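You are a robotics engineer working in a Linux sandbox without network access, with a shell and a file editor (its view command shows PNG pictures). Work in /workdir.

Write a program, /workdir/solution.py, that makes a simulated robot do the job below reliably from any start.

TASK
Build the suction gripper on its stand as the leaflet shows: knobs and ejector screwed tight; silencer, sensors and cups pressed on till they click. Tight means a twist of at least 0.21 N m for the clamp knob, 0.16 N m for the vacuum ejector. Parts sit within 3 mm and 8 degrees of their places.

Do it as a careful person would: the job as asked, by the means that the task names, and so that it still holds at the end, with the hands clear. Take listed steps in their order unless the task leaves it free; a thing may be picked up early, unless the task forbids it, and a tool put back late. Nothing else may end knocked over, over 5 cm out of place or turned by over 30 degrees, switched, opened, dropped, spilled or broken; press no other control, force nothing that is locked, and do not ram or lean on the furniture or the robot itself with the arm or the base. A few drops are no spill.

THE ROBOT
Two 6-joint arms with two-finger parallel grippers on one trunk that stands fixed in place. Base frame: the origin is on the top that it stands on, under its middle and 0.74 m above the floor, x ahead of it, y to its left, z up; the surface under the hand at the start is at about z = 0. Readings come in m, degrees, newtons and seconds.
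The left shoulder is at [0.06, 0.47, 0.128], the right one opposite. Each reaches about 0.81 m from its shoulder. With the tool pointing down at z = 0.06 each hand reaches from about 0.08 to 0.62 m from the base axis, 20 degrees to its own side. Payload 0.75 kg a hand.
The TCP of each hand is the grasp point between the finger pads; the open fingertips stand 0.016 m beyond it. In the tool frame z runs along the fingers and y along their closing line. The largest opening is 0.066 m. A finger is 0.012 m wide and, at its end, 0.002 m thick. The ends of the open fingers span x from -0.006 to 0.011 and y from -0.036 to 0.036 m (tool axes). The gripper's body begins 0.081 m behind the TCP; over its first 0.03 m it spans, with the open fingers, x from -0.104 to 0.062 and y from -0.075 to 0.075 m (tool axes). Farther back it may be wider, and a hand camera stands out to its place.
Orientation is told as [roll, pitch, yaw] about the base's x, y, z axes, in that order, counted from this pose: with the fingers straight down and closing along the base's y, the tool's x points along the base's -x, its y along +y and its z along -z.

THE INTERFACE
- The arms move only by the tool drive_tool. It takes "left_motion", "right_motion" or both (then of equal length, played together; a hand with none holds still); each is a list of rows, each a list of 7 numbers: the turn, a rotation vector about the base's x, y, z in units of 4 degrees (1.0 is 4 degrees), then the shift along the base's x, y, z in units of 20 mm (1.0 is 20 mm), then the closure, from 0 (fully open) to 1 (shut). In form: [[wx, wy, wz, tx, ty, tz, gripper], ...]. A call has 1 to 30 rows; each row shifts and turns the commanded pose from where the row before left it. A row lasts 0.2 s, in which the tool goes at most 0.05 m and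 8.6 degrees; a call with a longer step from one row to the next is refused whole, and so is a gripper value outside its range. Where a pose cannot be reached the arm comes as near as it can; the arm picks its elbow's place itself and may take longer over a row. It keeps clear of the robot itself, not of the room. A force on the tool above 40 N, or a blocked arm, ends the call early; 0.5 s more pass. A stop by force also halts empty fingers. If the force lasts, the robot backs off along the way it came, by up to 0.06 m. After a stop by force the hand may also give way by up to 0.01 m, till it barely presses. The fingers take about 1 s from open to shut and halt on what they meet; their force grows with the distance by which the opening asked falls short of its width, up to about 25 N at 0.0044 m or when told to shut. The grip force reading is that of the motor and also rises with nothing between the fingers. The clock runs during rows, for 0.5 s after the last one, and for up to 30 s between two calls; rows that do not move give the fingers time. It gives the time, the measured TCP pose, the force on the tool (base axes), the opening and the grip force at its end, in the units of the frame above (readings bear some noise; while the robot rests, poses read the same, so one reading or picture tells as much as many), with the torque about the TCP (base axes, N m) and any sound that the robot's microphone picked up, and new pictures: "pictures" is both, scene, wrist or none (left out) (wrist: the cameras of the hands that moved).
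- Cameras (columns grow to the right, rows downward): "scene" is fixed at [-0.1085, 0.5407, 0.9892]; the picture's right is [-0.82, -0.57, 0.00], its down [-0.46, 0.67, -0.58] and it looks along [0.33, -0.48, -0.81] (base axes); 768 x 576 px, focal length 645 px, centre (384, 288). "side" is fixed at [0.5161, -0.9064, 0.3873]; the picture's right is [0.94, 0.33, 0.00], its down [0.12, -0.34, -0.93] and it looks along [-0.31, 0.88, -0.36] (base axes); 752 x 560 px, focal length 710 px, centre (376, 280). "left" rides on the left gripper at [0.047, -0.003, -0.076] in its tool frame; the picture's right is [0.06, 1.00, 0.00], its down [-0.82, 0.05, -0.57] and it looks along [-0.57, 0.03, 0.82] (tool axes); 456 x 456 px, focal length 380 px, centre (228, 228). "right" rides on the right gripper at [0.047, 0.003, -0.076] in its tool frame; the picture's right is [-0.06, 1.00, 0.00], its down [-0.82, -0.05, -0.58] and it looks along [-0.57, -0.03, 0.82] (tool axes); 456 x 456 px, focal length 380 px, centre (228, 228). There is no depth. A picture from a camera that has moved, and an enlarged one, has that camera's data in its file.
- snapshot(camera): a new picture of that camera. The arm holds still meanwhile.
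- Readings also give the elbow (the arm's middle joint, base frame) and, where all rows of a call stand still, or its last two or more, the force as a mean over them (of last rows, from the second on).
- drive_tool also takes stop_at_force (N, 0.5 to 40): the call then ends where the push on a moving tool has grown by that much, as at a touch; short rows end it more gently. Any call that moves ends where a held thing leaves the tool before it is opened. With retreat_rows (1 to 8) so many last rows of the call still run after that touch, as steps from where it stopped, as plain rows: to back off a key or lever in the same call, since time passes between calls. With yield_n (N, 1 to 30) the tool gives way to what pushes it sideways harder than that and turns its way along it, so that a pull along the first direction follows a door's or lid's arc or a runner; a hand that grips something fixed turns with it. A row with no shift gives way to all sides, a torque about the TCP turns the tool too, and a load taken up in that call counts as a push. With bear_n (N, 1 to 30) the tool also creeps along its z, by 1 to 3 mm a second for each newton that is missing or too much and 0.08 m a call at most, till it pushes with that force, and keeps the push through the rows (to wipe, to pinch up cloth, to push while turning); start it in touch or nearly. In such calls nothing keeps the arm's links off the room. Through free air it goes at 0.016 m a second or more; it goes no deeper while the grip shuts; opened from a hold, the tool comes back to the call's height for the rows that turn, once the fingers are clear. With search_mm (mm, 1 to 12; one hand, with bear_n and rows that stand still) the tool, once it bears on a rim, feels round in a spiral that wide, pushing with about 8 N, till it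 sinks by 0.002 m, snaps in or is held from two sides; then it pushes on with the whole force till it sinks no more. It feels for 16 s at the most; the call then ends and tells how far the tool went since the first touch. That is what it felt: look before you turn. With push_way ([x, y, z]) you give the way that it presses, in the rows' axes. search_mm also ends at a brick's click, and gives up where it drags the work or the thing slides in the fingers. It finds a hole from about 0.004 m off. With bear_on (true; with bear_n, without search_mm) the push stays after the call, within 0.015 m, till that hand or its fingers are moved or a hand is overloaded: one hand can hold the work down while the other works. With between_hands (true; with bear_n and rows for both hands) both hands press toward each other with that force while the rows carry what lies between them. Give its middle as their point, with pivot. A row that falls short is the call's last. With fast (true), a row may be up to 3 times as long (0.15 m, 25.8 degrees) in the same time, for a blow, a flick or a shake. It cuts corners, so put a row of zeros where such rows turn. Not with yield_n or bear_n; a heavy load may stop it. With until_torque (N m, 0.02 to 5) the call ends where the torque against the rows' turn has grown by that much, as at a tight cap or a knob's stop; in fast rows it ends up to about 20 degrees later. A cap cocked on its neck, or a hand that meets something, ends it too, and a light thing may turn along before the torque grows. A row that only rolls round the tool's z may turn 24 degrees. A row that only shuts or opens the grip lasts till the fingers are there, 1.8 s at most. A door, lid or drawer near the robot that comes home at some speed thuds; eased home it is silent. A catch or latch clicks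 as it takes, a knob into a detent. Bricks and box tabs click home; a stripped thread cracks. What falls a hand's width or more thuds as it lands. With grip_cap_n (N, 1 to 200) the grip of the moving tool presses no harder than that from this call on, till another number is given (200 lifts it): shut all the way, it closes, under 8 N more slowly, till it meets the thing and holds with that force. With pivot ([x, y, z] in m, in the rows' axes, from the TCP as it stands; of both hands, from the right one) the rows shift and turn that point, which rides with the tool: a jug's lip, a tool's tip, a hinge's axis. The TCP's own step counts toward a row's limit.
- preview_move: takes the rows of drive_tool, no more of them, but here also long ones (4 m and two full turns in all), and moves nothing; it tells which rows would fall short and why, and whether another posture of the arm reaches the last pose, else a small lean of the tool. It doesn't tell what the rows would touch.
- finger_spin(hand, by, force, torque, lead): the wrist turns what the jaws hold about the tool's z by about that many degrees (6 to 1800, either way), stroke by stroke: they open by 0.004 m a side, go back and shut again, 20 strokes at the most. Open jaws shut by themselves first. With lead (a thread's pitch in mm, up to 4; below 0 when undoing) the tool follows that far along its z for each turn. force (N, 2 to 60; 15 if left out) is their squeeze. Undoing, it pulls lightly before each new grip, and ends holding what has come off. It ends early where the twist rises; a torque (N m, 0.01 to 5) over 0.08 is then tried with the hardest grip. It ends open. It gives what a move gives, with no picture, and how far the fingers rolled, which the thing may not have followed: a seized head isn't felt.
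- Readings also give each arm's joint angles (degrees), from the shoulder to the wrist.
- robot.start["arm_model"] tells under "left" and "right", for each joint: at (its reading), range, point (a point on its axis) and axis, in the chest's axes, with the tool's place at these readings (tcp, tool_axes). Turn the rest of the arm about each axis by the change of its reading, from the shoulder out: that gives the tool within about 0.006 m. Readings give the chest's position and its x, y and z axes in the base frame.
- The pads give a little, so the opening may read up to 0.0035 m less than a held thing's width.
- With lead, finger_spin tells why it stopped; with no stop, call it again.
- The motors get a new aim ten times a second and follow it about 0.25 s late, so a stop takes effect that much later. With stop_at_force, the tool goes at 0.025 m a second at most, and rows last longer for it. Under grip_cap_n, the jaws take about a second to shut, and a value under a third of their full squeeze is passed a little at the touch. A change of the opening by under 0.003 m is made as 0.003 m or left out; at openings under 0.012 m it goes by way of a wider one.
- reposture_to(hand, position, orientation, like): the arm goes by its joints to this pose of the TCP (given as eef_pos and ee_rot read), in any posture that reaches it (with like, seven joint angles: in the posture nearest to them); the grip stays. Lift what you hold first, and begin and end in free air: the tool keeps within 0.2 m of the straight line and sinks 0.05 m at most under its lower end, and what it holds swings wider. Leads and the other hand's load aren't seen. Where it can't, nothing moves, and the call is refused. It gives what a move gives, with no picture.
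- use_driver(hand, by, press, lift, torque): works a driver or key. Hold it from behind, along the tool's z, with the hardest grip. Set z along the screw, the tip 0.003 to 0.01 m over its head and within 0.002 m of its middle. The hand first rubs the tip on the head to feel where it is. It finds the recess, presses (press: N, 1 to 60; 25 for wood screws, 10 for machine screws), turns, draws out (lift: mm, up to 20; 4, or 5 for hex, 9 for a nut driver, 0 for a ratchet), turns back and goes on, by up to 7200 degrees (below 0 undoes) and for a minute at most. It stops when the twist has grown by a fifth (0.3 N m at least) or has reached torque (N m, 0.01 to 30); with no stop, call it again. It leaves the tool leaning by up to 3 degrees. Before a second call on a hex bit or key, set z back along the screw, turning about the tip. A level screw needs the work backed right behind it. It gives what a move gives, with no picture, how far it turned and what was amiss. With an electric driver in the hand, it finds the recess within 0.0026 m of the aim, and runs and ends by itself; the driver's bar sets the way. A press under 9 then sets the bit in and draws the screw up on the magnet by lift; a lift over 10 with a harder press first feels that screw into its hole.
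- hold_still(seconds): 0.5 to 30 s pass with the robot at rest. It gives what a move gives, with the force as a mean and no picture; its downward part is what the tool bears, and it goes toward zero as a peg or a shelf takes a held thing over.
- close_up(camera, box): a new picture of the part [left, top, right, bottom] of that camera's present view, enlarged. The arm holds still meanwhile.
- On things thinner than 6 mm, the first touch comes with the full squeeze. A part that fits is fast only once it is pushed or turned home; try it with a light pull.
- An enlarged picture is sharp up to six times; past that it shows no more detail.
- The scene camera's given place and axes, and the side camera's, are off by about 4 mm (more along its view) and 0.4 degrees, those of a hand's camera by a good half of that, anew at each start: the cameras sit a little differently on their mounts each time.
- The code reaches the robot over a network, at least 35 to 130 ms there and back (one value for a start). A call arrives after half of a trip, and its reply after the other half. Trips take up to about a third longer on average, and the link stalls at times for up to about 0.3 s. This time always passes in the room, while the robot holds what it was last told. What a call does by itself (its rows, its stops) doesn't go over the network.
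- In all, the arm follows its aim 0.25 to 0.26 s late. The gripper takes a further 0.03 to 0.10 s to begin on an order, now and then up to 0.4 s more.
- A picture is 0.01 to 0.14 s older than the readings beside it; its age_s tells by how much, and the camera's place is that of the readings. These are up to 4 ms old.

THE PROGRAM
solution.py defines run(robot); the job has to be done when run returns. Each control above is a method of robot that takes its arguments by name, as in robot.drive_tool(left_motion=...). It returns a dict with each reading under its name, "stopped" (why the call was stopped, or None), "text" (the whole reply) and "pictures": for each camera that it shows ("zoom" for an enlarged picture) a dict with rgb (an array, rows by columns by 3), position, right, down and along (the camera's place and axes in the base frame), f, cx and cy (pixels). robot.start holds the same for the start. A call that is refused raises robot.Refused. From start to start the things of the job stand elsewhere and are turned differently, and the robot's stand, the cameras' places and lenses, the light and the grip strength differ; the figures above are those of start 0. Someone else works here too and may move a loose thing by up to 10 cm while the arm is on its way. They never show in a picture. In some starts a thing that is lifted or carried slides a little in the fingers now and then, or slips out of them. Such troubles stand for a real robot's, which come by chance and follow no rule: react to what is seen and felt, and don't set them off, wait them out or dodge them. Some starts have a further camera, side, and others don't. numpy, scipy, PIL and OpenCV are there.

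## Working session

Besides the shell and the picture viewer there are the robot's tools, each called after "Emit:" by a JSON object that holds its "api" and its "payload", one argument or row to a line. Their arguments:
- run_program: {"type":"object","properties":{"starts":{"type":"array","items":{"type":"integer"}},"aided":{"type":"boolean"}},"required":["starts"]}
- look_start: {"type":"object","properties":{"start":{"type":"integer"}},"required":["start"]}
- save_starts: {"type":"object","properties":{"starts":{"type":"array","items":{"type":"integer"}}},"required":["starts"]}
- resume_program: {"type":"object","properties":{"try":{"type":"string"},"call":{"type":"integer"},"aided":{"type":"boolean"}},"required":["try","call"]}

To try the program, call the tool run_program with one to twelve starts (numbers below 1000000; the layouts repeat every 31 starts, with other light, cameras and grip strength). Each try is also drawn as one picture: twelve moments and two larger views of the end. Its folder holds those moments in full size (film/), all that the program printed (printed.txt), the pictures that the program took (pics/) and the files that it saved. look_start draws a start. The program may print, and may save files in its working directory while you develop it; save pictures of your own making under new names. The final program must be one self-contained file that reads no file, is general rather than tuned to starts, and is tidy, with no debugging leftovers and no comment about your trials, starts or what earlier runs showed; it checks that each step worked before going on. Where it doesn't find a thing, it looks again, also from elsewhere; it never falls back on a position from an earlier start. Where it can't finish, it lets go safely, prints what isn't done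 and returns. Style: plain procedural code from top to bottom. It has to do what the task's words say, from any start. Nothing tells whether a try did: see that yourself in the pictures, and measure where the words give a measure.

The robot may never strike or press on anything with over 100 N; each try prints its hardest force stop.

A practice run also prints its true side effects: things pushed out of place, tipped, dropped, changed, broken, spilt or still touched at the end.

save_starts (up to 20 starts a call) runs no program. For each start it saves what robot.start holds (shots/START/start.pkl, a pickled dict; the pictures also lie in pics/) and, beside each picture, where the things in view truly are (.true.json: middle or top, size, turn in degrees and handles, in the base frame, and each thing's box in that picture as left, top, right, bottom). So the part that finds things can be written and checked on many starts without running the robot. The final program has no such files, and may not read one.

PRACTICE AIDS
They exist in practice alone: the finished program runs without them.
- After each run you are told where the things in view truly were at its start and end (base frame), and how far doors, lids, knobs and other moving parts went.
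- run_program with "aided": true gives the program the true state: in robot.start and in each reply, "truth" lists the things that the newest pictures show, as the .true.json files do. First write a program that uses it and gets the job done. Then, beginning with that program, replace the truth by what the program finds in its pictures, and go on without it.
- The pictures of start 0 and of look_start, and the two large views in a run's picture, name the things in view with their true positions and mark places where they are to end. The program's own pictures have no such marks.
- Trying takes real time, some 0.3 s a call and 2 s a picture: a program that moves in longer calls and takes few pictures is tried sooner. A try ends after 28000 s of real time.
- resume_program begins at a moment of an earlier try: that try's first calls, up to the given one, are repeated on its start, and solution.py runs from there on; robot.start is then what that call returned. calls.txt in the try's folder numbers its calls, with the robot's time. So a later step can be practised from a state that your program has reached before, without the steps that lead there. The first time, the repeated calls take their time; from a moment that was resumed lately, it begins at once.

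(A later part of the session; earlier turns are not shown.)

View /workdir/tmp/ends.png

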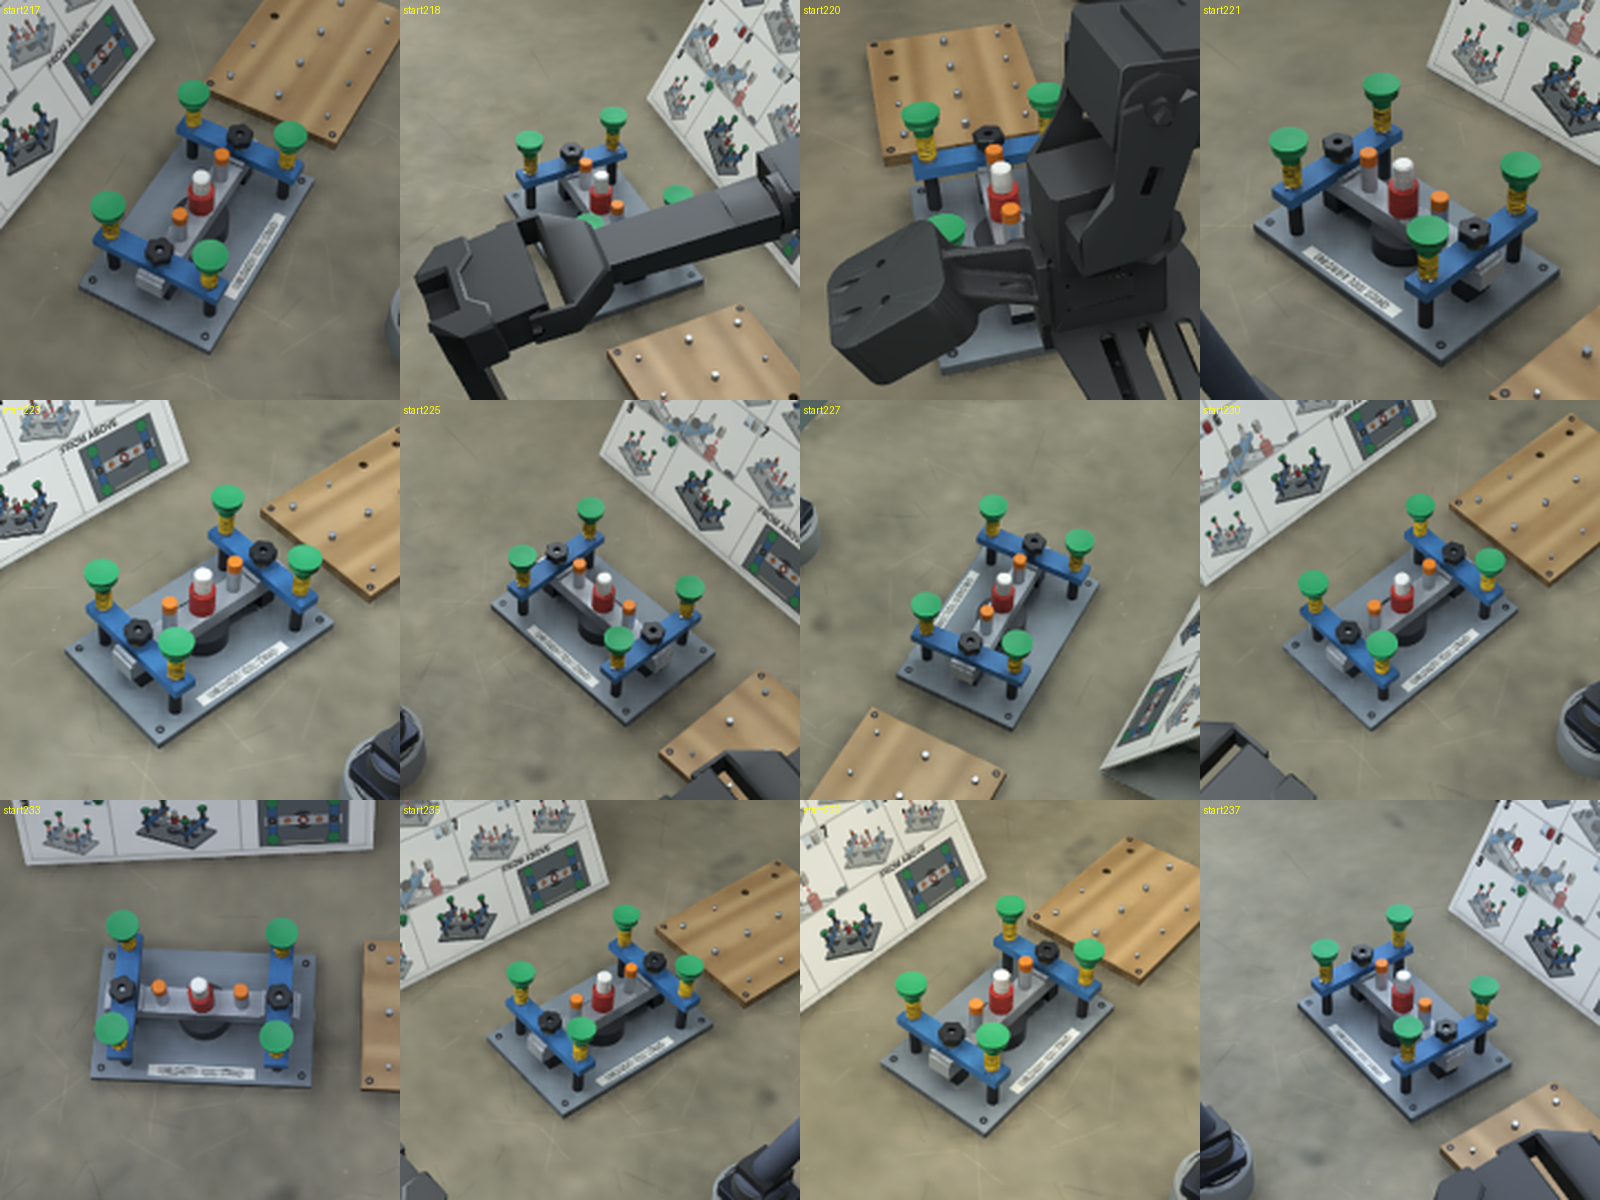

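```bash
cd /workdir && cp -r src src_bak_032 && cp solution.py solution_032.py && sed -n 1,620p solution.py
```

```text
"""Builds the suction gripper on its stand, step by step as the leaflet shows.

Both arms are first calibrated by looking at the stand with their hand cameras. The parts are found by their colours
and measured by fitting their shapes to the edges in the pictures. Each part is then picked up (and set down and taken
again, if it lies the wrong way for its seat), put on, screwed tight or pressed till it clicks, and checked by eye.
"""
import cv2
import numpy as np
from scipy.spatial.transform import Rotation

DEG = np.pi / 180
MM = 0.001
EZ = np.array([0.0, 0.0, 1.0])
SIDES = ("left", "right")
PAIR = (1, -1)

S = {}    # all that the program knows about the robot and the room


# ---------------------------------------------------------------- poses (4 x 4 matrices, metres)

def unit(v):
    return v / max(np.linalg.norm(v), 1e-12)


def turn(rotvec):
    return cv2.Rodrigues(np.asarray(rotvec, float))[0]


def rotvec(R):
    return Rotation.from_matrix(R[:3, :3]).as_rotvec()


def rot_y(a):
    c, s = np.cos(a), np.sin(a)
    return np.array([[c, 0, s], [0, 1, 0], [-s, 0, c]])


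def rot_z(a):
    c, s = np.cos(a), np.sin(a)
    return np.array([[c, -s, 0], [s, c, 0], [0, 0, 1]])


def pose(p=(0, 0, 0), R=None):
    T = np.eye(4)
    T[:3, 3] = p
    if R is not None:
        T[:3, :3] = R
    return T


def inv(T):
    return np.linalg.inv(T)


def apply(T, P):
    return np.asarray(P, float) @ T[:3, :3].T + T[:3, 3]


def shifted(T, d):
    return pose(T[:3, 3] + d, T[:3, :3])


def angle(a, b):
    return float(np.arccos(np.clip(unit(a) @ unit(b), -1, 1)))


def alike_poses(A, B, shift, swing):
    return np.linalg.norm(A[:3, 3] - B[:3, 3]) < shift and np.trace(A[:3, :3].T @ B[:3, :3]) > 1 + 2 * np.cos(swing)


def between(A, B, s):
    return pose(A[:3, 3] + s * (B[:3, 3] - A[:3, 3]), turn(s * rotvec(B[:3, :3] @ A[:3, :3].T)) @ A[:3, :3])


DOWN = np.diag([-1.0, 1.0, -1.0])

# ---------------------------------------------------------------- arm kinematics

SHOULDER = {"left": np.array([0.06, 0.47, 0.128]), "right": np.array([0.06, -0.47, 0.128])}
UPPER, FORE, HAND, CRANK = 0.30594, 0.3, 0.1998, np.arctan(0.2)
Q_LOW = np.array([-175, -104, 2, -175, -105, -175]) * DEG
Q_HIGH = np.array([175, 70, 167, 175, 126, 175]) * DEG


def arm_points(q):
    """Elbow and wrist centre, from the shoulder."""
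    out = np.array([np.cos(q[0]), np.sin(q[0]), 0])
    elbow = UPPER * (np.sin(q[1] + CRANK) * out + np.cos(q[1] + CRANK) * EZ)
    return elbow, elbow + FORE * (np.sin(q[1] + q[2]) * out + np.cos(q[1] + q[2]) * EZ)


def arm_pose(q):
    R = rot_z(q[0]) @ rot_y(q[1] + q[2]) @ rot_z(q[3]) @ rot_y(q[4]) @ rot_z(q[5])
    return pose(arm_points(q)[1] + HAND * R[:, 2], R)


def arm_angles(T):
    """Joint angles for a tool pose given from the shoulder (elbow up, wrist bent down), or None beyond reach."""
    w = T[:3, 3] - HAND * T[:3, 2]
    r, d = np.hypot(w[0], w[1]), np.linalg.norm(w)
    if not 0.05 < d < UPPER + FORE + 0.002:
        return None
    upper = np.arctan2(r, w[2]) - np.arccos(min(1.0, (UPPER ** 2 + d * d - FORE ** 2) / (2 * UPPER * d)))
    fore = np.arctan2(r - UPPER * np.sin(upper), w[2] - UPPER * np.cos(upper))
    waist = np.arctan2(w[1], w[0])
    W = (rot_z(waist) @ rot_y(fore)).T @ T[:3, :3]
    return np.array([waist, upper - CRANK, fore - upper + CRANK, np.arctan2(W[1, 2], W[0, 2]),
                     np.arccos(np.clip(W[2, 2], -1, 1)), np.arctan2(W[2, 1], -W[2, 0])])


def forward(side, q):
    """The true tool pose at true joint angles."""
    return S["base"][side] @ arm_pose(q)


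def inverse(side, T):
    return arm_angles(inv(S["base"][side]) @ T)


def read_pose(reply, side):
    R = Rotation.from_euler("xyz", reply[side + "_ee_rot"], degrees=True).as_matrix()
    return pose(reply[side + "_eef_pos"], R @ DOWN)


def read_angles(side, T):
    """The motors' angles behind a tool pose as the robot tells it."""
    return arm_angles(shifted(T, -SHOULDER[side]))

# ---------------------------------------------------------------- shapes (given in mm)

CIRCLE = np.c_[np.cos(np.arange(16) * np.pi / 8), np.sin(np.arange(16) * np.pi / 8), np.zeros(16)]


def lathe(colour, profile, x=0, y=0):
    """A turned body: (z, radius) corners from the bottom up."""
    out = [("ring", x, y, z, r) for z, r in profile if r > 0]
    return out + [("cone", x, y, a[0], b[0], a[1], b[1], colour)
                  for a, b in zip(profile, profile[1:]) if b[0] > a[0]]


def rod(colour, z0, z1, r, x=0, y=0):
    return lathe(colour, [(z0, r), (z1, r)], x, y)


def loop(corners):
    return [("line", *a, *b) for a, b in zip(corners, corners[1:] + corners[:1])]


def star(z, r, swell=1.04):
    """A closed line with six lobes round the axis."""
    return loop([((r + swell * np.cos(6 * a)) * np.cos(a), (r + swell * np.cos(6 * a)) * np.sin(a), z)
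                 for a in np.arange(0, 360, 10) * DEG])


def oblong(z, hx, hy, x=0, y=0):
    return loop([(x - hx, y - hy, z), (x + hx, y - hy, z), (x + hx, y + hy, z), (x - hx, y + hy, z)])


def block(colour, z0, z1, hx, hy, x=0, y=0):
    posts = [("line", x + a, y + b, z0, x + a, y + b, z1) for a in (-hx, hx) for b in (-hy, hy)]
    return [("box", x, y, z0, z1, hx, hy, colour)] + oblong(z0, hx, hy, x, y) + oblong(z1, hx, hy, x, y) + posts


def shape(items):
    model = {}
    for kind, n in (("cone", 6), ("box", 6), ("ring", 4), ("line", 6)):
        model[kind] = np.array([i[1:n + 1] for i in items if i[0] == kind], float).reshape(-1, n) * MM
    model["colour"] = [i[7] for kind in ("cone", "box") for i in items if i[0] == kind]
    circle, square = CIRCLE[:, :2], np.sign(CIRCLE[:, :2] + 1e-3)
    model["hulls"] = np.array([np.vstack([np.c_[(x, y) + circle * r, np.full(16, z)] for z, r in ((z0, r0), (z1, r1))])
                               for x, y, z0, z1, r0, r1 in model["cone"]]
                              + [np.vstack([np.c_[(x, y) + square * (hx, hy), np.full(16, z)] for z in (z0, z1)])
                                 for x, y, z0, z1, hx, hy in model["box"]]).reshape(-1, 32, 3)
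    corners = np.vstack([model["hulls"].reshape(-1, 3), model["line"].reshape(-1, 3)])
    model["middle"] = (corners.min(0) + corners.max(0)) / 2
    model["radius"] = np.linalg.norm(corners - model["middle"], axis=1).max()
    return model


def spread(lengths, step, least):
    """Sample evenly along several edges: each sample's edge and its fraction along it."""
    n = np.clip(np.ceil(lengths / step - 0.013), least, 60).astype(int)
    edge = np.repeat(np.arange(len(n)), n)
    return edge, (np.arange(n.sum()) - np.repeat(np.cumsum(n) - n, n) + 0.5) / n[edge]


def outline(model, eye, step):
    """Points and tangents on all edges and contours of a shape, as seen from the eye."""
    x, y, z0, z1, r0, r1 = model["cone"].T
    dx, dy = eye[0] - x, eye[1] - y
    graze = (r0 + (r1 - r0) * (eye[2] - z0) / (z1 - z0)) / np.maximum(np.hypot(dx, dy), 1e-9)
    lines = [model["line"]]
    for sign in (1, -1):
        a = np.arctan2(dy, dx) + sign * np.arccos(np.clip(graze, -1, 1))
        c, s = np.cos(a), np.sin(a)
        lines.append(np.c_[x + r0 * c, y + r0 * s, z0, x + r1 * c, y + r1 * s, z1][abs(graze) < 0.98])
    lines = np.vstack(lines)
    span = lines[:, 3:] - lines[:, :3]
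    e, s = spread(np.linalg.norm(span, axis=1), step, 1)
    ring, a = spread(2 * np.pi * model["ring"][:, 3], step, 8)
    ring, a = model["ring"][ring], 2 * np.pi * a
    P = np.vstack([lines[e, :3] + (0.04 + 0.92 * s)[:, None] * span[e],
                   ring[:, :3] + ring[:, 3:] * np.c_[np.cos(a), np.sin(a), 0 * a]])
    T = np.vstack([span[e], np.c_[-np.sin(a), np.cos(a), 0 * a]])
    return P, T / np.linalg.norm(T, axis=1, keepdims=True)


def slab(origin, way, low, high):
    with np.errstate(divide="ignore", invalid="ignore"):
        a, b = (low - origin) / way, (high - origin) / way
    return np.minimum(a, b), np.maximum(a, b)


def hidden(model, eye, P, grow=-0.1 * MM):
    """Which points the shape hides from the eye."""
    D = (P - eye).astype(np.float32)
    dx, dy, dz = D[:, :1], D[:, 1:2], D[:, 2:] + np.float32(1e-9)
    out = np.zeros(len(P), bool)
    if len(model["cone"]):
        x, y, z0, z1, r0, r1 = (model["cone"] - [eye[0], eye[1], eye[2], eye[2], -grow, -grow]).T.astype(np.float32)
        t0, t1 = slab(0, dz, z0 - grow / 2, z1 + grow / 2)
        t0, t1 = np.maximum(t0, 0), np.minimum(t1, 1)
        k = (r1 - r0) / (z1 - z0)
        r, dr = r0 - k * z0, k * dz
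        a = dx * dx + dy * dy - dr * dr
        nearest = np.clip((dx * x + dy * y + r * dr) / np.where(abs(a) < 1e-12, 1e-12, a), t0, t1)
        inside = [(t * dx - x) ** 2 + (t * dy - y) ** 2 < (r + t * dr) ** 2 for t in (t0, t1, nearest)]
        out |= ((t0 < t1) & (inside[0] | inside[1] | inside[2])).any(1)
    if len(model["box"]):
        x, y, z0, z1, hx, hy = (model["box"] + [0, 0, -grow, grow, grow, grow]).T
        spans = slab(eye[0], dx, x - hx, x + hx), slab(eye[1], dy, y - hy, y + hy), slab(eye[2], dz, z0, z1)
        t0 = np.maximum(np.maximum(spans[0][0], spans[1][0]), np.maximum(spans[2][0], 0))
        out |= (t0 < np.minimum(np.minimum(spans[0][1], spans[1][1]), np.minimum(spans[2][1], 1))).any(1)
    return out


# ---------------------------------------------------------------- fitting shapes to pictures

def project(view, P):
    """Pixels (as array indices) and depths of points."""
    Q = (np.atleast_2d(P) - view["T"][:3, 3]) @ view["T"][:3, :3]
    depth = np.maximum(Q[:, 2], 1e-3)
    return Q[:, :2] / depth[:, None] * view["f"] + view["c"], depth


def sight(view, px):
    """The line of sight through pixels, scaled to unit depth."""
    px = (np.atleast_2d(px) - view["c"]) / view["f"]
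    return np.c_[px, np.ones(len(px))] @ view["T"][:3, :3].T


def on_level(view, px, z):
    way = sight(view, px)
    return view["T"][:3, 3] + way * ((z - view["T"][2, 3]) / np.minimum(way[:, 2], -1e-3))[:, None]


def in_sight(view, px, margin=3):
    h, w = view["free"].shape
    ok = (px[:, 0] > margin) & (px[:, 0] < w - 1 - margin) & (px[:, 1] > margin) & (px[:, 1] < h - 1 - margin)
    ok[ok] = view["free"][px[ok, 1].round().astype(int), px[ok, 0].round().astype(int)] > 0
    return ok


def seen_edges(view, model, T, others=(), gap=5):
    """Visible edge samples of a shape at pose T, about gap pixels apart, in the shape's frame."""
    eye = apply(inv(T), view["T"][:3, 3])
    P, along = outline(model, eye, gap * np.linalg.norm(eye) / view["f"])
    end_on = abs(((P - eye) * along).sum(1)) > 0.94 * np.linalg.norm(P - eye, axis=1)
    keep = in_sight(view, project(view, apply(T, P))[0]) & ~end_on
    P, along = P[keep], along[keep]
    keep = ~hidden(model, eye, P)
    for other, place in others:
        back = inv(place)
        keep[keep] = ~hidden(other, apply(back, view["T"][:3, 3]), apply(back @ T, P[keep]), 0.7 * MM)
    return P[keep], along[keep]


def edge_normals(view, T, P, along):
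    px = project(view, apply(T, P))[0]
    way = project(view, apply(T, P + 1e-4 * along))[0] - px
    way /= np.maximum(np.linalg.norm(way, axis=1, keepdims=True), 1e-9)
    return px, np.c_[-way[:, 1], way[:, 0]]


def find_edges(view, px, normal, reach):
    """For each sample the likeliest picture edge along its normal: offset and strength (0 to 1)."""
    half = int(np.ceil(2.2 * reach)) + 2
    s = np.arange(-half, half + 1, dtype=np.float32)
    profile = 0
    for aside in (-1.3, 0, 1.3):
        x = px[:, :1] + aside * normal[:, 1:] + s * normal[:, :1]
        y = px[:, 1:] - aside * normal[:, :1] + s * normal[:, 1:]
        profile = profile + cv2.remap(view["tone"], x.astype(np.float32), y.astype(np.float32), cv2.INTER_LINEAR,
                                      borderMode=cv2.BORDER_REPLICATE)
    slope = np.sqrt((((profile[:, 2:] - profile[:, :-2]) / 6) ** 2).sum(2))
    mid = slope[:, 1:-1]
    strength = np.clip((mid - view["grain"]) / (mid + 6), 0, 1) * ((mid >= slope[:, :-2]) & (mid > slope[:, 2:]))
    best = np.argmax(strength ** 2 * np.exp(-0.5 * (s[2:-2] / reach) ** 2), axis=1)
    row = np.arange(len(px))
    a, b, c = slope[row, best], slope[row, best + 1], slope[row, best + 2]
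    return s[2:-2][best] + np.clip(0.5 * (a - c) / np.minimum(a - 2 * b + c, -1e-6), -0.5, 0.5), strength[row, best]


def belief(centre, shift, spin, axes=np.eye(3)):
    """How far a pose may be off: mm along and degrees about the given axes, turning about centre."""
    rows = np.zeros((6, 6))
    rows[:3, :3] = axes.T / (np.ones(3) * shift * MM)[:, None]
    rows[3:, 3:] = axes.T / (np.ones(3) * spin * DEG)[:, None]
    return np.asarray(centre, float), rows.T @ rows


def nudged(T, centre, x):
    R = turn(x[3:])
    return pose(centre + x[:3] + R @ (T[:3, 3] - centre), R @ T[:3, :3])


def fit(views, model, start, prior, others=(), reaches=(5, 3, 2, 1.2, 1.2), mean=None):
    """Pull a shape's edges onto the pictures' edges. Gives the pose, how well it agrees (0 to 1),
    the number of samples and the information matrix."""
    centre, info = prior
    mean = start if mean is None else mean
    R = (start @ inv(mean))[:3, :3]
    x = np.r_[start[:3, 3] - centre - R @ (mean[:3, 3] - centre), rotvec(R)]
    T, agree, count, H = start, 0, 0, info
    for reach in reaches:
        found = []
        for view in views:
            P, along = seen_edges(view, model, T, others)
            if len(P) > 3:
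                px, normal = edge_normals(view, T, P, along)
                offset, strength = find_edges(view, px, normal, reach)
                found.append((view, P, px + offset[:, None] * normal, normal, strength))
        if not found:
            return T, 0, 0, info
        for _ in range(3):
            H, g, good = info.copy(), -info @ x, []
            for view, P, target, normal, strength in found:
                W = apply(T, P)
                px, depth = project(view, W)
                miss = ((target - px) * normal).sum(1)
                slope = np.c_[normal * view["f"], -((px - view["c"]) * normal).sum(1)] / depth[:, None]
                slope = slope @ view["T"][:3, :3].T
                J = np.c_[slope, np.cross(W - centre - x[:3], slope)]
                weight = strength / (1 + (miss / (0.6 * reach)) ** 2) ** 2 / (0.5 + 0.5 * reach) ** 2
                H += J.T @ (J * weight[:, None])
                g += J.T @ (weight * miss)
                good.append(np.minimum(2 * strength, 1) * np.exp(-0.5 * (miss / 1.0) ** 2))
            x = x + np.linalg.solve(H, g)
            T = nudged(mean, centre, x)
        good = np.concatenate(good)
        agree, count = good.mean(), len(good)
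    return T, agree, count, H


def edge_maps(view):
    """Blurred edge strength in eight directions, at half size."""
    if "maps" not in view:
        small = cv2.pyrDown(view["tone"])
        gx, gy = cv2.Sobel(small, -1, 1, 0, scale=0.125), cv2.Sobel(small, -1, 0, 1, scale=0.125)
        xx, xy, yy = (gx * gx).sum(2), (gx * gy).sum(2), (gy * gy).sum(2)
        size, angle = np.sqrt(xx + yy), 0.5 * np.arctan2(2 * xy, xx - yy)
        size = np.clip((size - view["grain"]) / (size + 8), 0, 1) * (view["free"][::2, ::2] > 0)
        view["maps"] = np.array([cv2.GaussianBlur(size * (np.cos(angle - k * np.pi / 8) ** 8 - 0.2), (0, 0), 0.8)
                                 for k in range(8)], np.float32)
    return view["maps"]


def slide(view, model, T, radius, others=(), keep=1):
    """Shift a shape across the picture to where its edges match best: a list of (score, pose)."""
    P, along = seen_edges(view, model, T, others, gap=8)
    if len(P) < 8:
        return []
    pick = np.linspace(0, len(P) - 1, min(len(P), 260)).astype(int)
    px, normal = edge_normals(view, T, P[pick], along[pick])
    r = int(radius / 2) + 1
    maps = np.pad(edge_maps(view), ((0, 0), (r, r), (r, r)))
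    score = np.zeros((2 * r + 1, 2 * r + 1), np.float32)
    way = np.round(np.arctan2(normal[:, 1], normal[:, 0]) * 8 / np.pi).astype(int) % 8
    for (u, v), k in zip(np.round(px / 2).astype(int), way):
        score += maps[k, v:v + 2 * r + 1, u:u + 2 * r + 1]
    middle = apply(T, P.mean(0))
    at, depth = project(view, middle)
    out = []
    for _ in range(keep):
        v, u = np.unravel_index(score.argmax(), score.shape)
        step = (sight(view, at + [2 * (u - r), 2 * (v - r)]) - sight(view, at))[0] * depth[0]
        out.append((score[v, u] / len(px), shifted(T, step)))
        cv2.circle(score, (int(u), int(v)), 4, -1e3, -1)
    return out


def tone_of(rgb):
    """Brightness and two colour differences, and the grain of their gradients."""
    tone = cv2.transform(rgb.astype(np.float32), np.array([[0.3, 0.5, 0.2], [0.8, -0.8, 0], [0.4, 0.4, -0.8]]))
    tone = cv2.GaussianBlur(tone, (0, 0), 0.6)
    return tone, 0.6 * float(np.median(np.linalg.norm(tone[::3, 2::3] - tone[::3, :-2:3], axis=2))) + 0.3


# ---------------------------------------------------------------- the fixtures, the parts and the hand (mm)

STAND = shape(
    block("grey", 0, 12, 79.1, 124.1) + rod("black", 12, 35.1, 30.9)
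    + [("box", -68, 0, 11, 12.2, 6.6, 60, "white")] + oblong(12.2, 6.6, 60, -68, 0)
    + [i for s in PAIR for i in lathe("steel", [(35.1, 3.9), (44, 3.9), (46.1, 2.5)], 0, 21 * s)
       + block("black", 12, 35.8, 14.8, 9.8, 0, 85 * s)]
    + [i for s in PAIR for t in PAIR for i in rod("black", 12, 55.5, 6.8, 58 * t, 85 * s)
       + [("ring", 68 * t, 113 * s, 12.8, 4.5)]])
TRAY = shape(
    block("wood", 0, 14, 90, 120) + [("ring", 81 * t, 111 * s, 15, 4.5) for s in PAIR for t in PAIR]
    + [i for y in (-90, -30, 30, 90) for i in rod("steel", 14, 20, 2.7, -65, y) + rod("steel", 14, 22, 4.2, 0, y)]
    + rod("steel", 14, 19.3, 2.7, 65, 30) + rod("steel", 14, 20.4, 4, 65, 90)
    + [("ring", 65, y, 14, 5.75) for y in (-90, -30)])
LEAFLET = shape(loop([(0, -209, 2), (0, 209, 2), (150.6, 209, 262.3), (150.6, -209, 262.3)]))
LEAFLET_BULK = [(shape(block("white", 0, 302, 6, 211, 5, 0)), pose(R=rot_y(30 * DEG))),
                (shape(block("white", 0, 12, 110, 211, 115, 0) + block("white", 0, 110, 60, 211, 135, 0)), pose())]
LEAFLET_PRINT = shape(block("white", 34, 302, 6, 211, 5, 0))    # the sheet without its blank lower margin
TRUNK = shape(rod("robot", 0, 45, 56) + rod("robot", 45, 110, 46) + rod("robot", 110, 800, 30, -8, 0)
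              + [i for s in PAIR for i in rod("robot", 0, 12, 104, 60, 470 * s) + rod("robot", 12, 78, 56, 60, 470 * s)
                 + rod("robot", 78, 160, 42, 60, 470 * s) + block("robot", 0, 45, 80, 52, -60, 470 * s)])


def finger_edges(width):
    return shape([line for s in PAIR for y in [s * width / MM / 2] for line in (
        ("line", 9, y, 16, -1.4, y, 16), ("line", 9, y, 16, 17.4, y + 2.24 * s, -12),
        ("line", -1.4, y, 16, -10.4, y + 2.24 * s, -12))])


def finger_corners(width, s):
    corners = np.array([(9, 0, 16), (-1.4, 0, 16), (9, 2, 16), (23, 5, -36), (25, 5, -46), (25, 22, -46),
                        (19, 18, -24), (-27, 5, -40), (-27, 22, -40), (-20, 5, -75), (20, 5, -60), (20, 22, -60)])
    return (corners * MM + [0, width / 2, 0]) * [1, s, 1]


def finger_cloud():
    """Points round one finger, y counted from its gripping face."""
    points = []
    for back in (0, 3, 6, 10, 14, 19, 25, 31, 37, 43, 49, 55, 61, 68, 78, 90):
        low, high = (-1.4 - 0.45 * back, 9 + 0.28 * back) if back < 60 else (-27, 27) if back < 70 else (-20, 20)
        inner, outer = 0.08 * min(back, 60), min(1.5 + 0.42 * back, 23)
        points += [(x, y, 16 - back) for x in np.linspace(low, high, max(4, int((high - low) / 7) + 2))
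                   for y in np.linspace(inner, outer, int((outer - inner) / 6.5) + 2)
                   if x in (low, high) or y in (inner, outer)]
    return np.array(points) * MM


FINGER = finger_cloud()
FINGER_BALLS = np.tile(np.clip(-0.06 * FINGER[:, 2], 0, 1.5 * MM), 2)    # radii that close the gaps between the points
PALM = np.array([(x, y, -92, 12) for x in (-8, 8) for y in range(-66, 67, 12)]
                + [(x, y, -101, 6) for x in (-30, 30) for y in range(-60, 61, 15)]
                + [(52, 0, -84, 14), (38, 0, -93, 8), (-8, 0, -130, 36), (-8, 0, -165, 36), (0, 0, -200, 40)]
                + [(x, y, z, 11) for x, z in ((-101, -112), (-109, -126), (-86, -122), (-72, -133), (-55, -142))
                   for y in (-15, 0, 15)]) * MM


def spots(model, colour):
    """Points spread over those faces of a shape that have one colour."""
    points = []
    for hull, paint in zip(model["hulls"], model["colour"]):
        low, high = hull[:16:2], hull[16::2]
        if paint == colour:
            rings = 1 + int(min(high[0, 2] - low[0, 2], 0.025) / 0.005)
            points += [low + (k + 0.5) / rings * (high - low) for k in range(rings)]
            shares = (0.6, 0.85) if np.ptp(hull, axis=0).max() < 0.06 else np.linspace(0.15, 0.9, 8)
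            points += [end.mean(0) + s * (end - end.mean(0))[k % 2::2]
                       for end in (low, high) for k, s in enumerate(shares)]
    return np.unique(np.vstack(points).round(6), axis=0) if points else np.zeros((0, 3))


def holds(leans, heights, depths, swivel=0, aside=0):
    """Ways to hold a part: the fingers' lean against its axis, the height on the axis, the depth from the
    fingertips, the hand's swivel (90 degrees: by the end faces), and how far the axis is aside of the fingers."""
    return [(lean * DEG, height * MM, depth * MM, swivel * DEG, aside * MM)
            for lean in sorted({s * a for a in leans for s in PAIR}) for height in heights for depth in depths]


def part_kind(items, count, colour, rests, width, entry, usual, spare=(), bulk=None, spins=None):
    """A kind of part. It stands on z = 0 as it is built in; rests are the tilts at which it can lie (degrees);
    entry is how far it goes onto its seat; the spare holds are for getting it out of a tight place;
    spins are the turns about its axis that leave it the same, if it is not round."""
    model = shape(items)
    bulk = shape(bulk) if bulk else model
    return {"model": model, "bulk": bulk, "skin": outline(bulk, np.ones(3), 6 * MM)[0], "count": count,
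            "spots": {paint: spots(bulk, paint) for paint in (colour, "brass")}, "colour": colour,
            "rests": np.array(rests) * DEG, "width": width * MM, "entry": entry * MM, "spins": spins,
            "holds": usual, "spare": list(spare)}


KINDS = {
    "spine": part_kind(
        block("silver", 0, 20, 15, 108) + lathe("steel", [(20, 4.5), (31.3, 4.5), (32, 3.8)])
        + [i for s in PAIR for i in lathe("steel", [(20, 3.95), (45, 3.95), (46, 2.95)], 0, 85 * s)
           + [("ring", 0, 44 * s, 20, 5)] + block("silver", 20, 24.9, 15, 2.45, 0, 67.5 * s)
           + block("silver", 20, 24.9, 15, 2.45, 0, 102.5 * s)],
        1, "silver", [0], 30, 10, holds((0, 15, 30), [12], (8, 5)),
        holds([45], [12], [5]) + holds((0, 15), [28], [5.5]) + holds([30], [28], [4.5]), spins=(np.pi / 2, -np.pi / 2)),
    "cross arm": part_kind(
        block("blue", 0, 12, 73, 13) + [("ring", 0, 0, 12, 4.45)]
        + [i for x in (-58, 58) for i in lathe("steel", [(16, 4.95), (41.9, 4.95), (43, 3.85)], x)
           + lathe("brass", [(43, 3.5), (49.7, 3.5), (51, 2.35)], x) + [("cone", x, 0, 12, 16, 8.2, 8.2, "steel")]],
        2, "blue", [0], 26, 26, holds([0], [10], [6]) + holds([15], [10], [4.7]) + holds([30], [10], [4]),
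        [hold for s in PAIR for hold in holds((0, 15, 30, 45), [34], [5.5], aside=58 * s)], spins=(0, np.pi)),
    "knob": part_kind(
        rod("brass", 0, 9.5, 8.1) + star(9.5, 14) + star(18.5, 14) + star(20, 12.6)
        + [("ring", 0, 0, 20, 4.75), ("cone", 0, 0, 9.5, 18.5, 12.9, 12.9, "black")]
        + [("cone", *(11.4 * rot_z(a * DEG)[:2, 0]), 9.5, 18.5, 3.6, 3.6, "black") for a in range(0, 360, 60)],
        2, "black", [0, 54, 90, 180], 29, 14,
        holds([0], [14], (7, 5)) + holds((25, 45), [14], (6, 4)) + holds([135], [13], [2.5]),
        holds([0], [16], [2.5]) + holds((70, 90, 110, 160), [14], [3]),
        bulk=rod("brass", 0, 9.5, 8.1) + rod("black", 9.5, 20, 15)),
    "ejector": part_kind(
        lathe("red", [(0, 13.9), (14.4, 13.9), (29.3, 13.9), (30, 13.2)]) + [("ring", 0, 0, 0, 5.5)]
        + lathe("brass", [(30, 3.5), (37, 3.5), (38, 2.6)]),
        1, "red", [90, 0], 28, 12, holds([0], [20], (11, 6)) + holds((40, 45, 50, 90), [16], (8, 5)),
        holds((60, 90, 120), (7, 15, 23), [5]) + holds([90], [19], [8], 90)),
    "silencer": part_kind(
        lathe("white", [(0, 9), (22, 9), (24, 7)]) + [("ring", 0, 0, 0, 4.7)],
        1, "white", [90, 0, 180], 18, 8, holds((0, 20), [15], (8, 5)) + holds((45, 52, 60, 90, 135), [14], (5, 3.5)),
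        holds((60, 90, 120), (5, 18), [4]) + holds([90], [12], [6], 90)),
    "sensor": part_kind(
        lathe("brass", [(0, 3.7), (1.3, 5), (11, 5)]) + rod("steel", 11, 41, 8)
        + lathe("orange", [(41, 8), (52, 8), (53, 7)])[1:],
        2, "orange", [90], 16, 11,
        holds((0, 20), [44], [9]) + holds((45, 52, 60), [41], (4.5, 3.5)) + holds((70, 90, 110), [30], [4.5]),
        holds((60, 90, 120), (16, 22, 38, 47), [4]) + holds([90], [26.5], [5], 90)),
    "spring": part_kind(
        rod("yellow", 1.5, 24.5, 8.45) + [("ring", 0, 0, z, 5.3) for z in (0.5, 25.5)],
        4, "yellow", [0, 90], 17, 35, holds((0, 20, 35), [16], (9, 5)) + holds((45, 52, 60, 90), [14], (4.5, 3.5)),
        holds((0, 30), [21], [4]) + holds((60, 90, 120), (6, 20), [4]) + holds([90], [13], [6], 90),
        bulk=rod("yellow", 0, 26, 8.6)),
    "cup": part_kind(
        lathe("green", [(0, 8.7), (10, 9), (12, 15), (14, 16), (16.1, 14.3), (24, 17.5)]) + [("ring", 0, 0, 0, 4.6)],
        4, "green", [0, 59, 82, 150, 180], 34, 8,
        holds((0, 15, 30, 45, 60), [19], (9, 6)) + holds([90], [17], [2.5]) + holds((125, 140), [3.5], [4]),
        holds((0, 30, 60, 90, 120), [19], [4])),
}


def middle(part):
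    return apply(part["T"], KINDS[part["kind"]]["model"]["middle"])


def tilt_of(T):
    return angle(T[:3, 2], EZ)


def level_at(p):
    """The height of what lies under a point: the stand's plate, the tray or the table."""
    for T, half, top in ((S["stand"], (0.08, 0.125), 0.012), (S["tray"], (0.09, 0.12), 0.014)):
        if (abs(apply(inv(T), p)[:2]) < half).all():
            return top
    return 0.0


def resting(kind, p, yaw, tilt):
    """The pose of a part that lies with its middle over a point."""
    R = rot_z(yaw) @ rot_y(tilt)
    centre = R @ KINDS[kind]["model"]["middle"]
    return pose((p[0] - centre[0], p[1] - centre[1], level_at(p) - (KINDS[kind]["skin"] @ R[2]).min()), R)

# ---------------------------------------------------------------- clearances

PARKED = {"left": np.array([0.33, 0.51, 0.27]), "right": np.array([0.33, -0.51, 0.27])}
# The robot keeps its open hands, as it reads them, out of these zones round its arms' feet and its trunk.
KEEP_OUT = shape(
    [i for s in PAIR for i in rod("robot", -60, 87, 113, 66, 470 * s) + rod("robot", 87, 160, 52, 63, 470 * s)]
    + rod("robot", -60, 110, 76) + rod("robot", 110, 800, 55, -8, 0))


def other_side(side):
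    return "left" if side == "right" else "right"


def fixtures():
    return [(STAND, S["stand"]), (TRAY, S["tray"])]


def furniture():
    return [(TRUNK, pose())] + [(model, S["leaflet"] @ T) for model, T in LEAFLET_BULK]


def placed_shape(part):
    return KINDS[part["kind"]]["bulk"], part["T"]


def solids(things):
    """All cones and boxes of some placed shapes: centres, axes, half sizes, roundness and reach."""
    centres, axes, halves, rounds = [], [], [], []
    for model, T in things:
        for rows, is_round in ((model["cone"], True), (model["box"], False)):
            half = rows[:, 4:].max(1, initial=0)[:, None] * [1, 1] if is_round else rows[:, 4:]
            centres.append(apply(T, np.c_[rows[:, :2], rows[:, 2:4].mean(1)]))
            halves.append(np.c_[half, (rows[:, 3] - rows[:, 2]) / 2])
            axes += [T[:3, :3]] * len(rows)
            rounds += [is_round] * len(rows)
    centres, axes, halves = np.vstack(centres), np.array(axes), np.vstack(halves)
    return centres, axes, halves, np.array(rounds), np.einsum("mij,mj->mi", abs(axes), halves)


OWN_ZONES = solids([(KEEP_OUT, pose())])


def others_than(*but):
    """The parts that are not in a hand, except the given ones."""
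    return [p for p in S["parts"] if all(p is not b for b in (*but, *S["held"].values()))]


def room(*but, more=()):
    """Everything that a hand has to keep off, except the given parts."""
    return solids(fixtures() + furniture() + [placed_shape(p) for p in [*others_than(*but), *more]])


def distance(space, P, radius=0.0, far=0.03):
    """The least gap between balls round the points P and the solids of a room."""
    centres, axes, halves, rounds, reach = space
    pad = far + np.max(radius)
    near = ((centres + reach > P.min(0) - pad) & (centres - reach < P.max(0) + pad)).all(1)
    if not near.any():
        return far
    local = abs((P[None] - centres[near, None]) @ axes[near])
```

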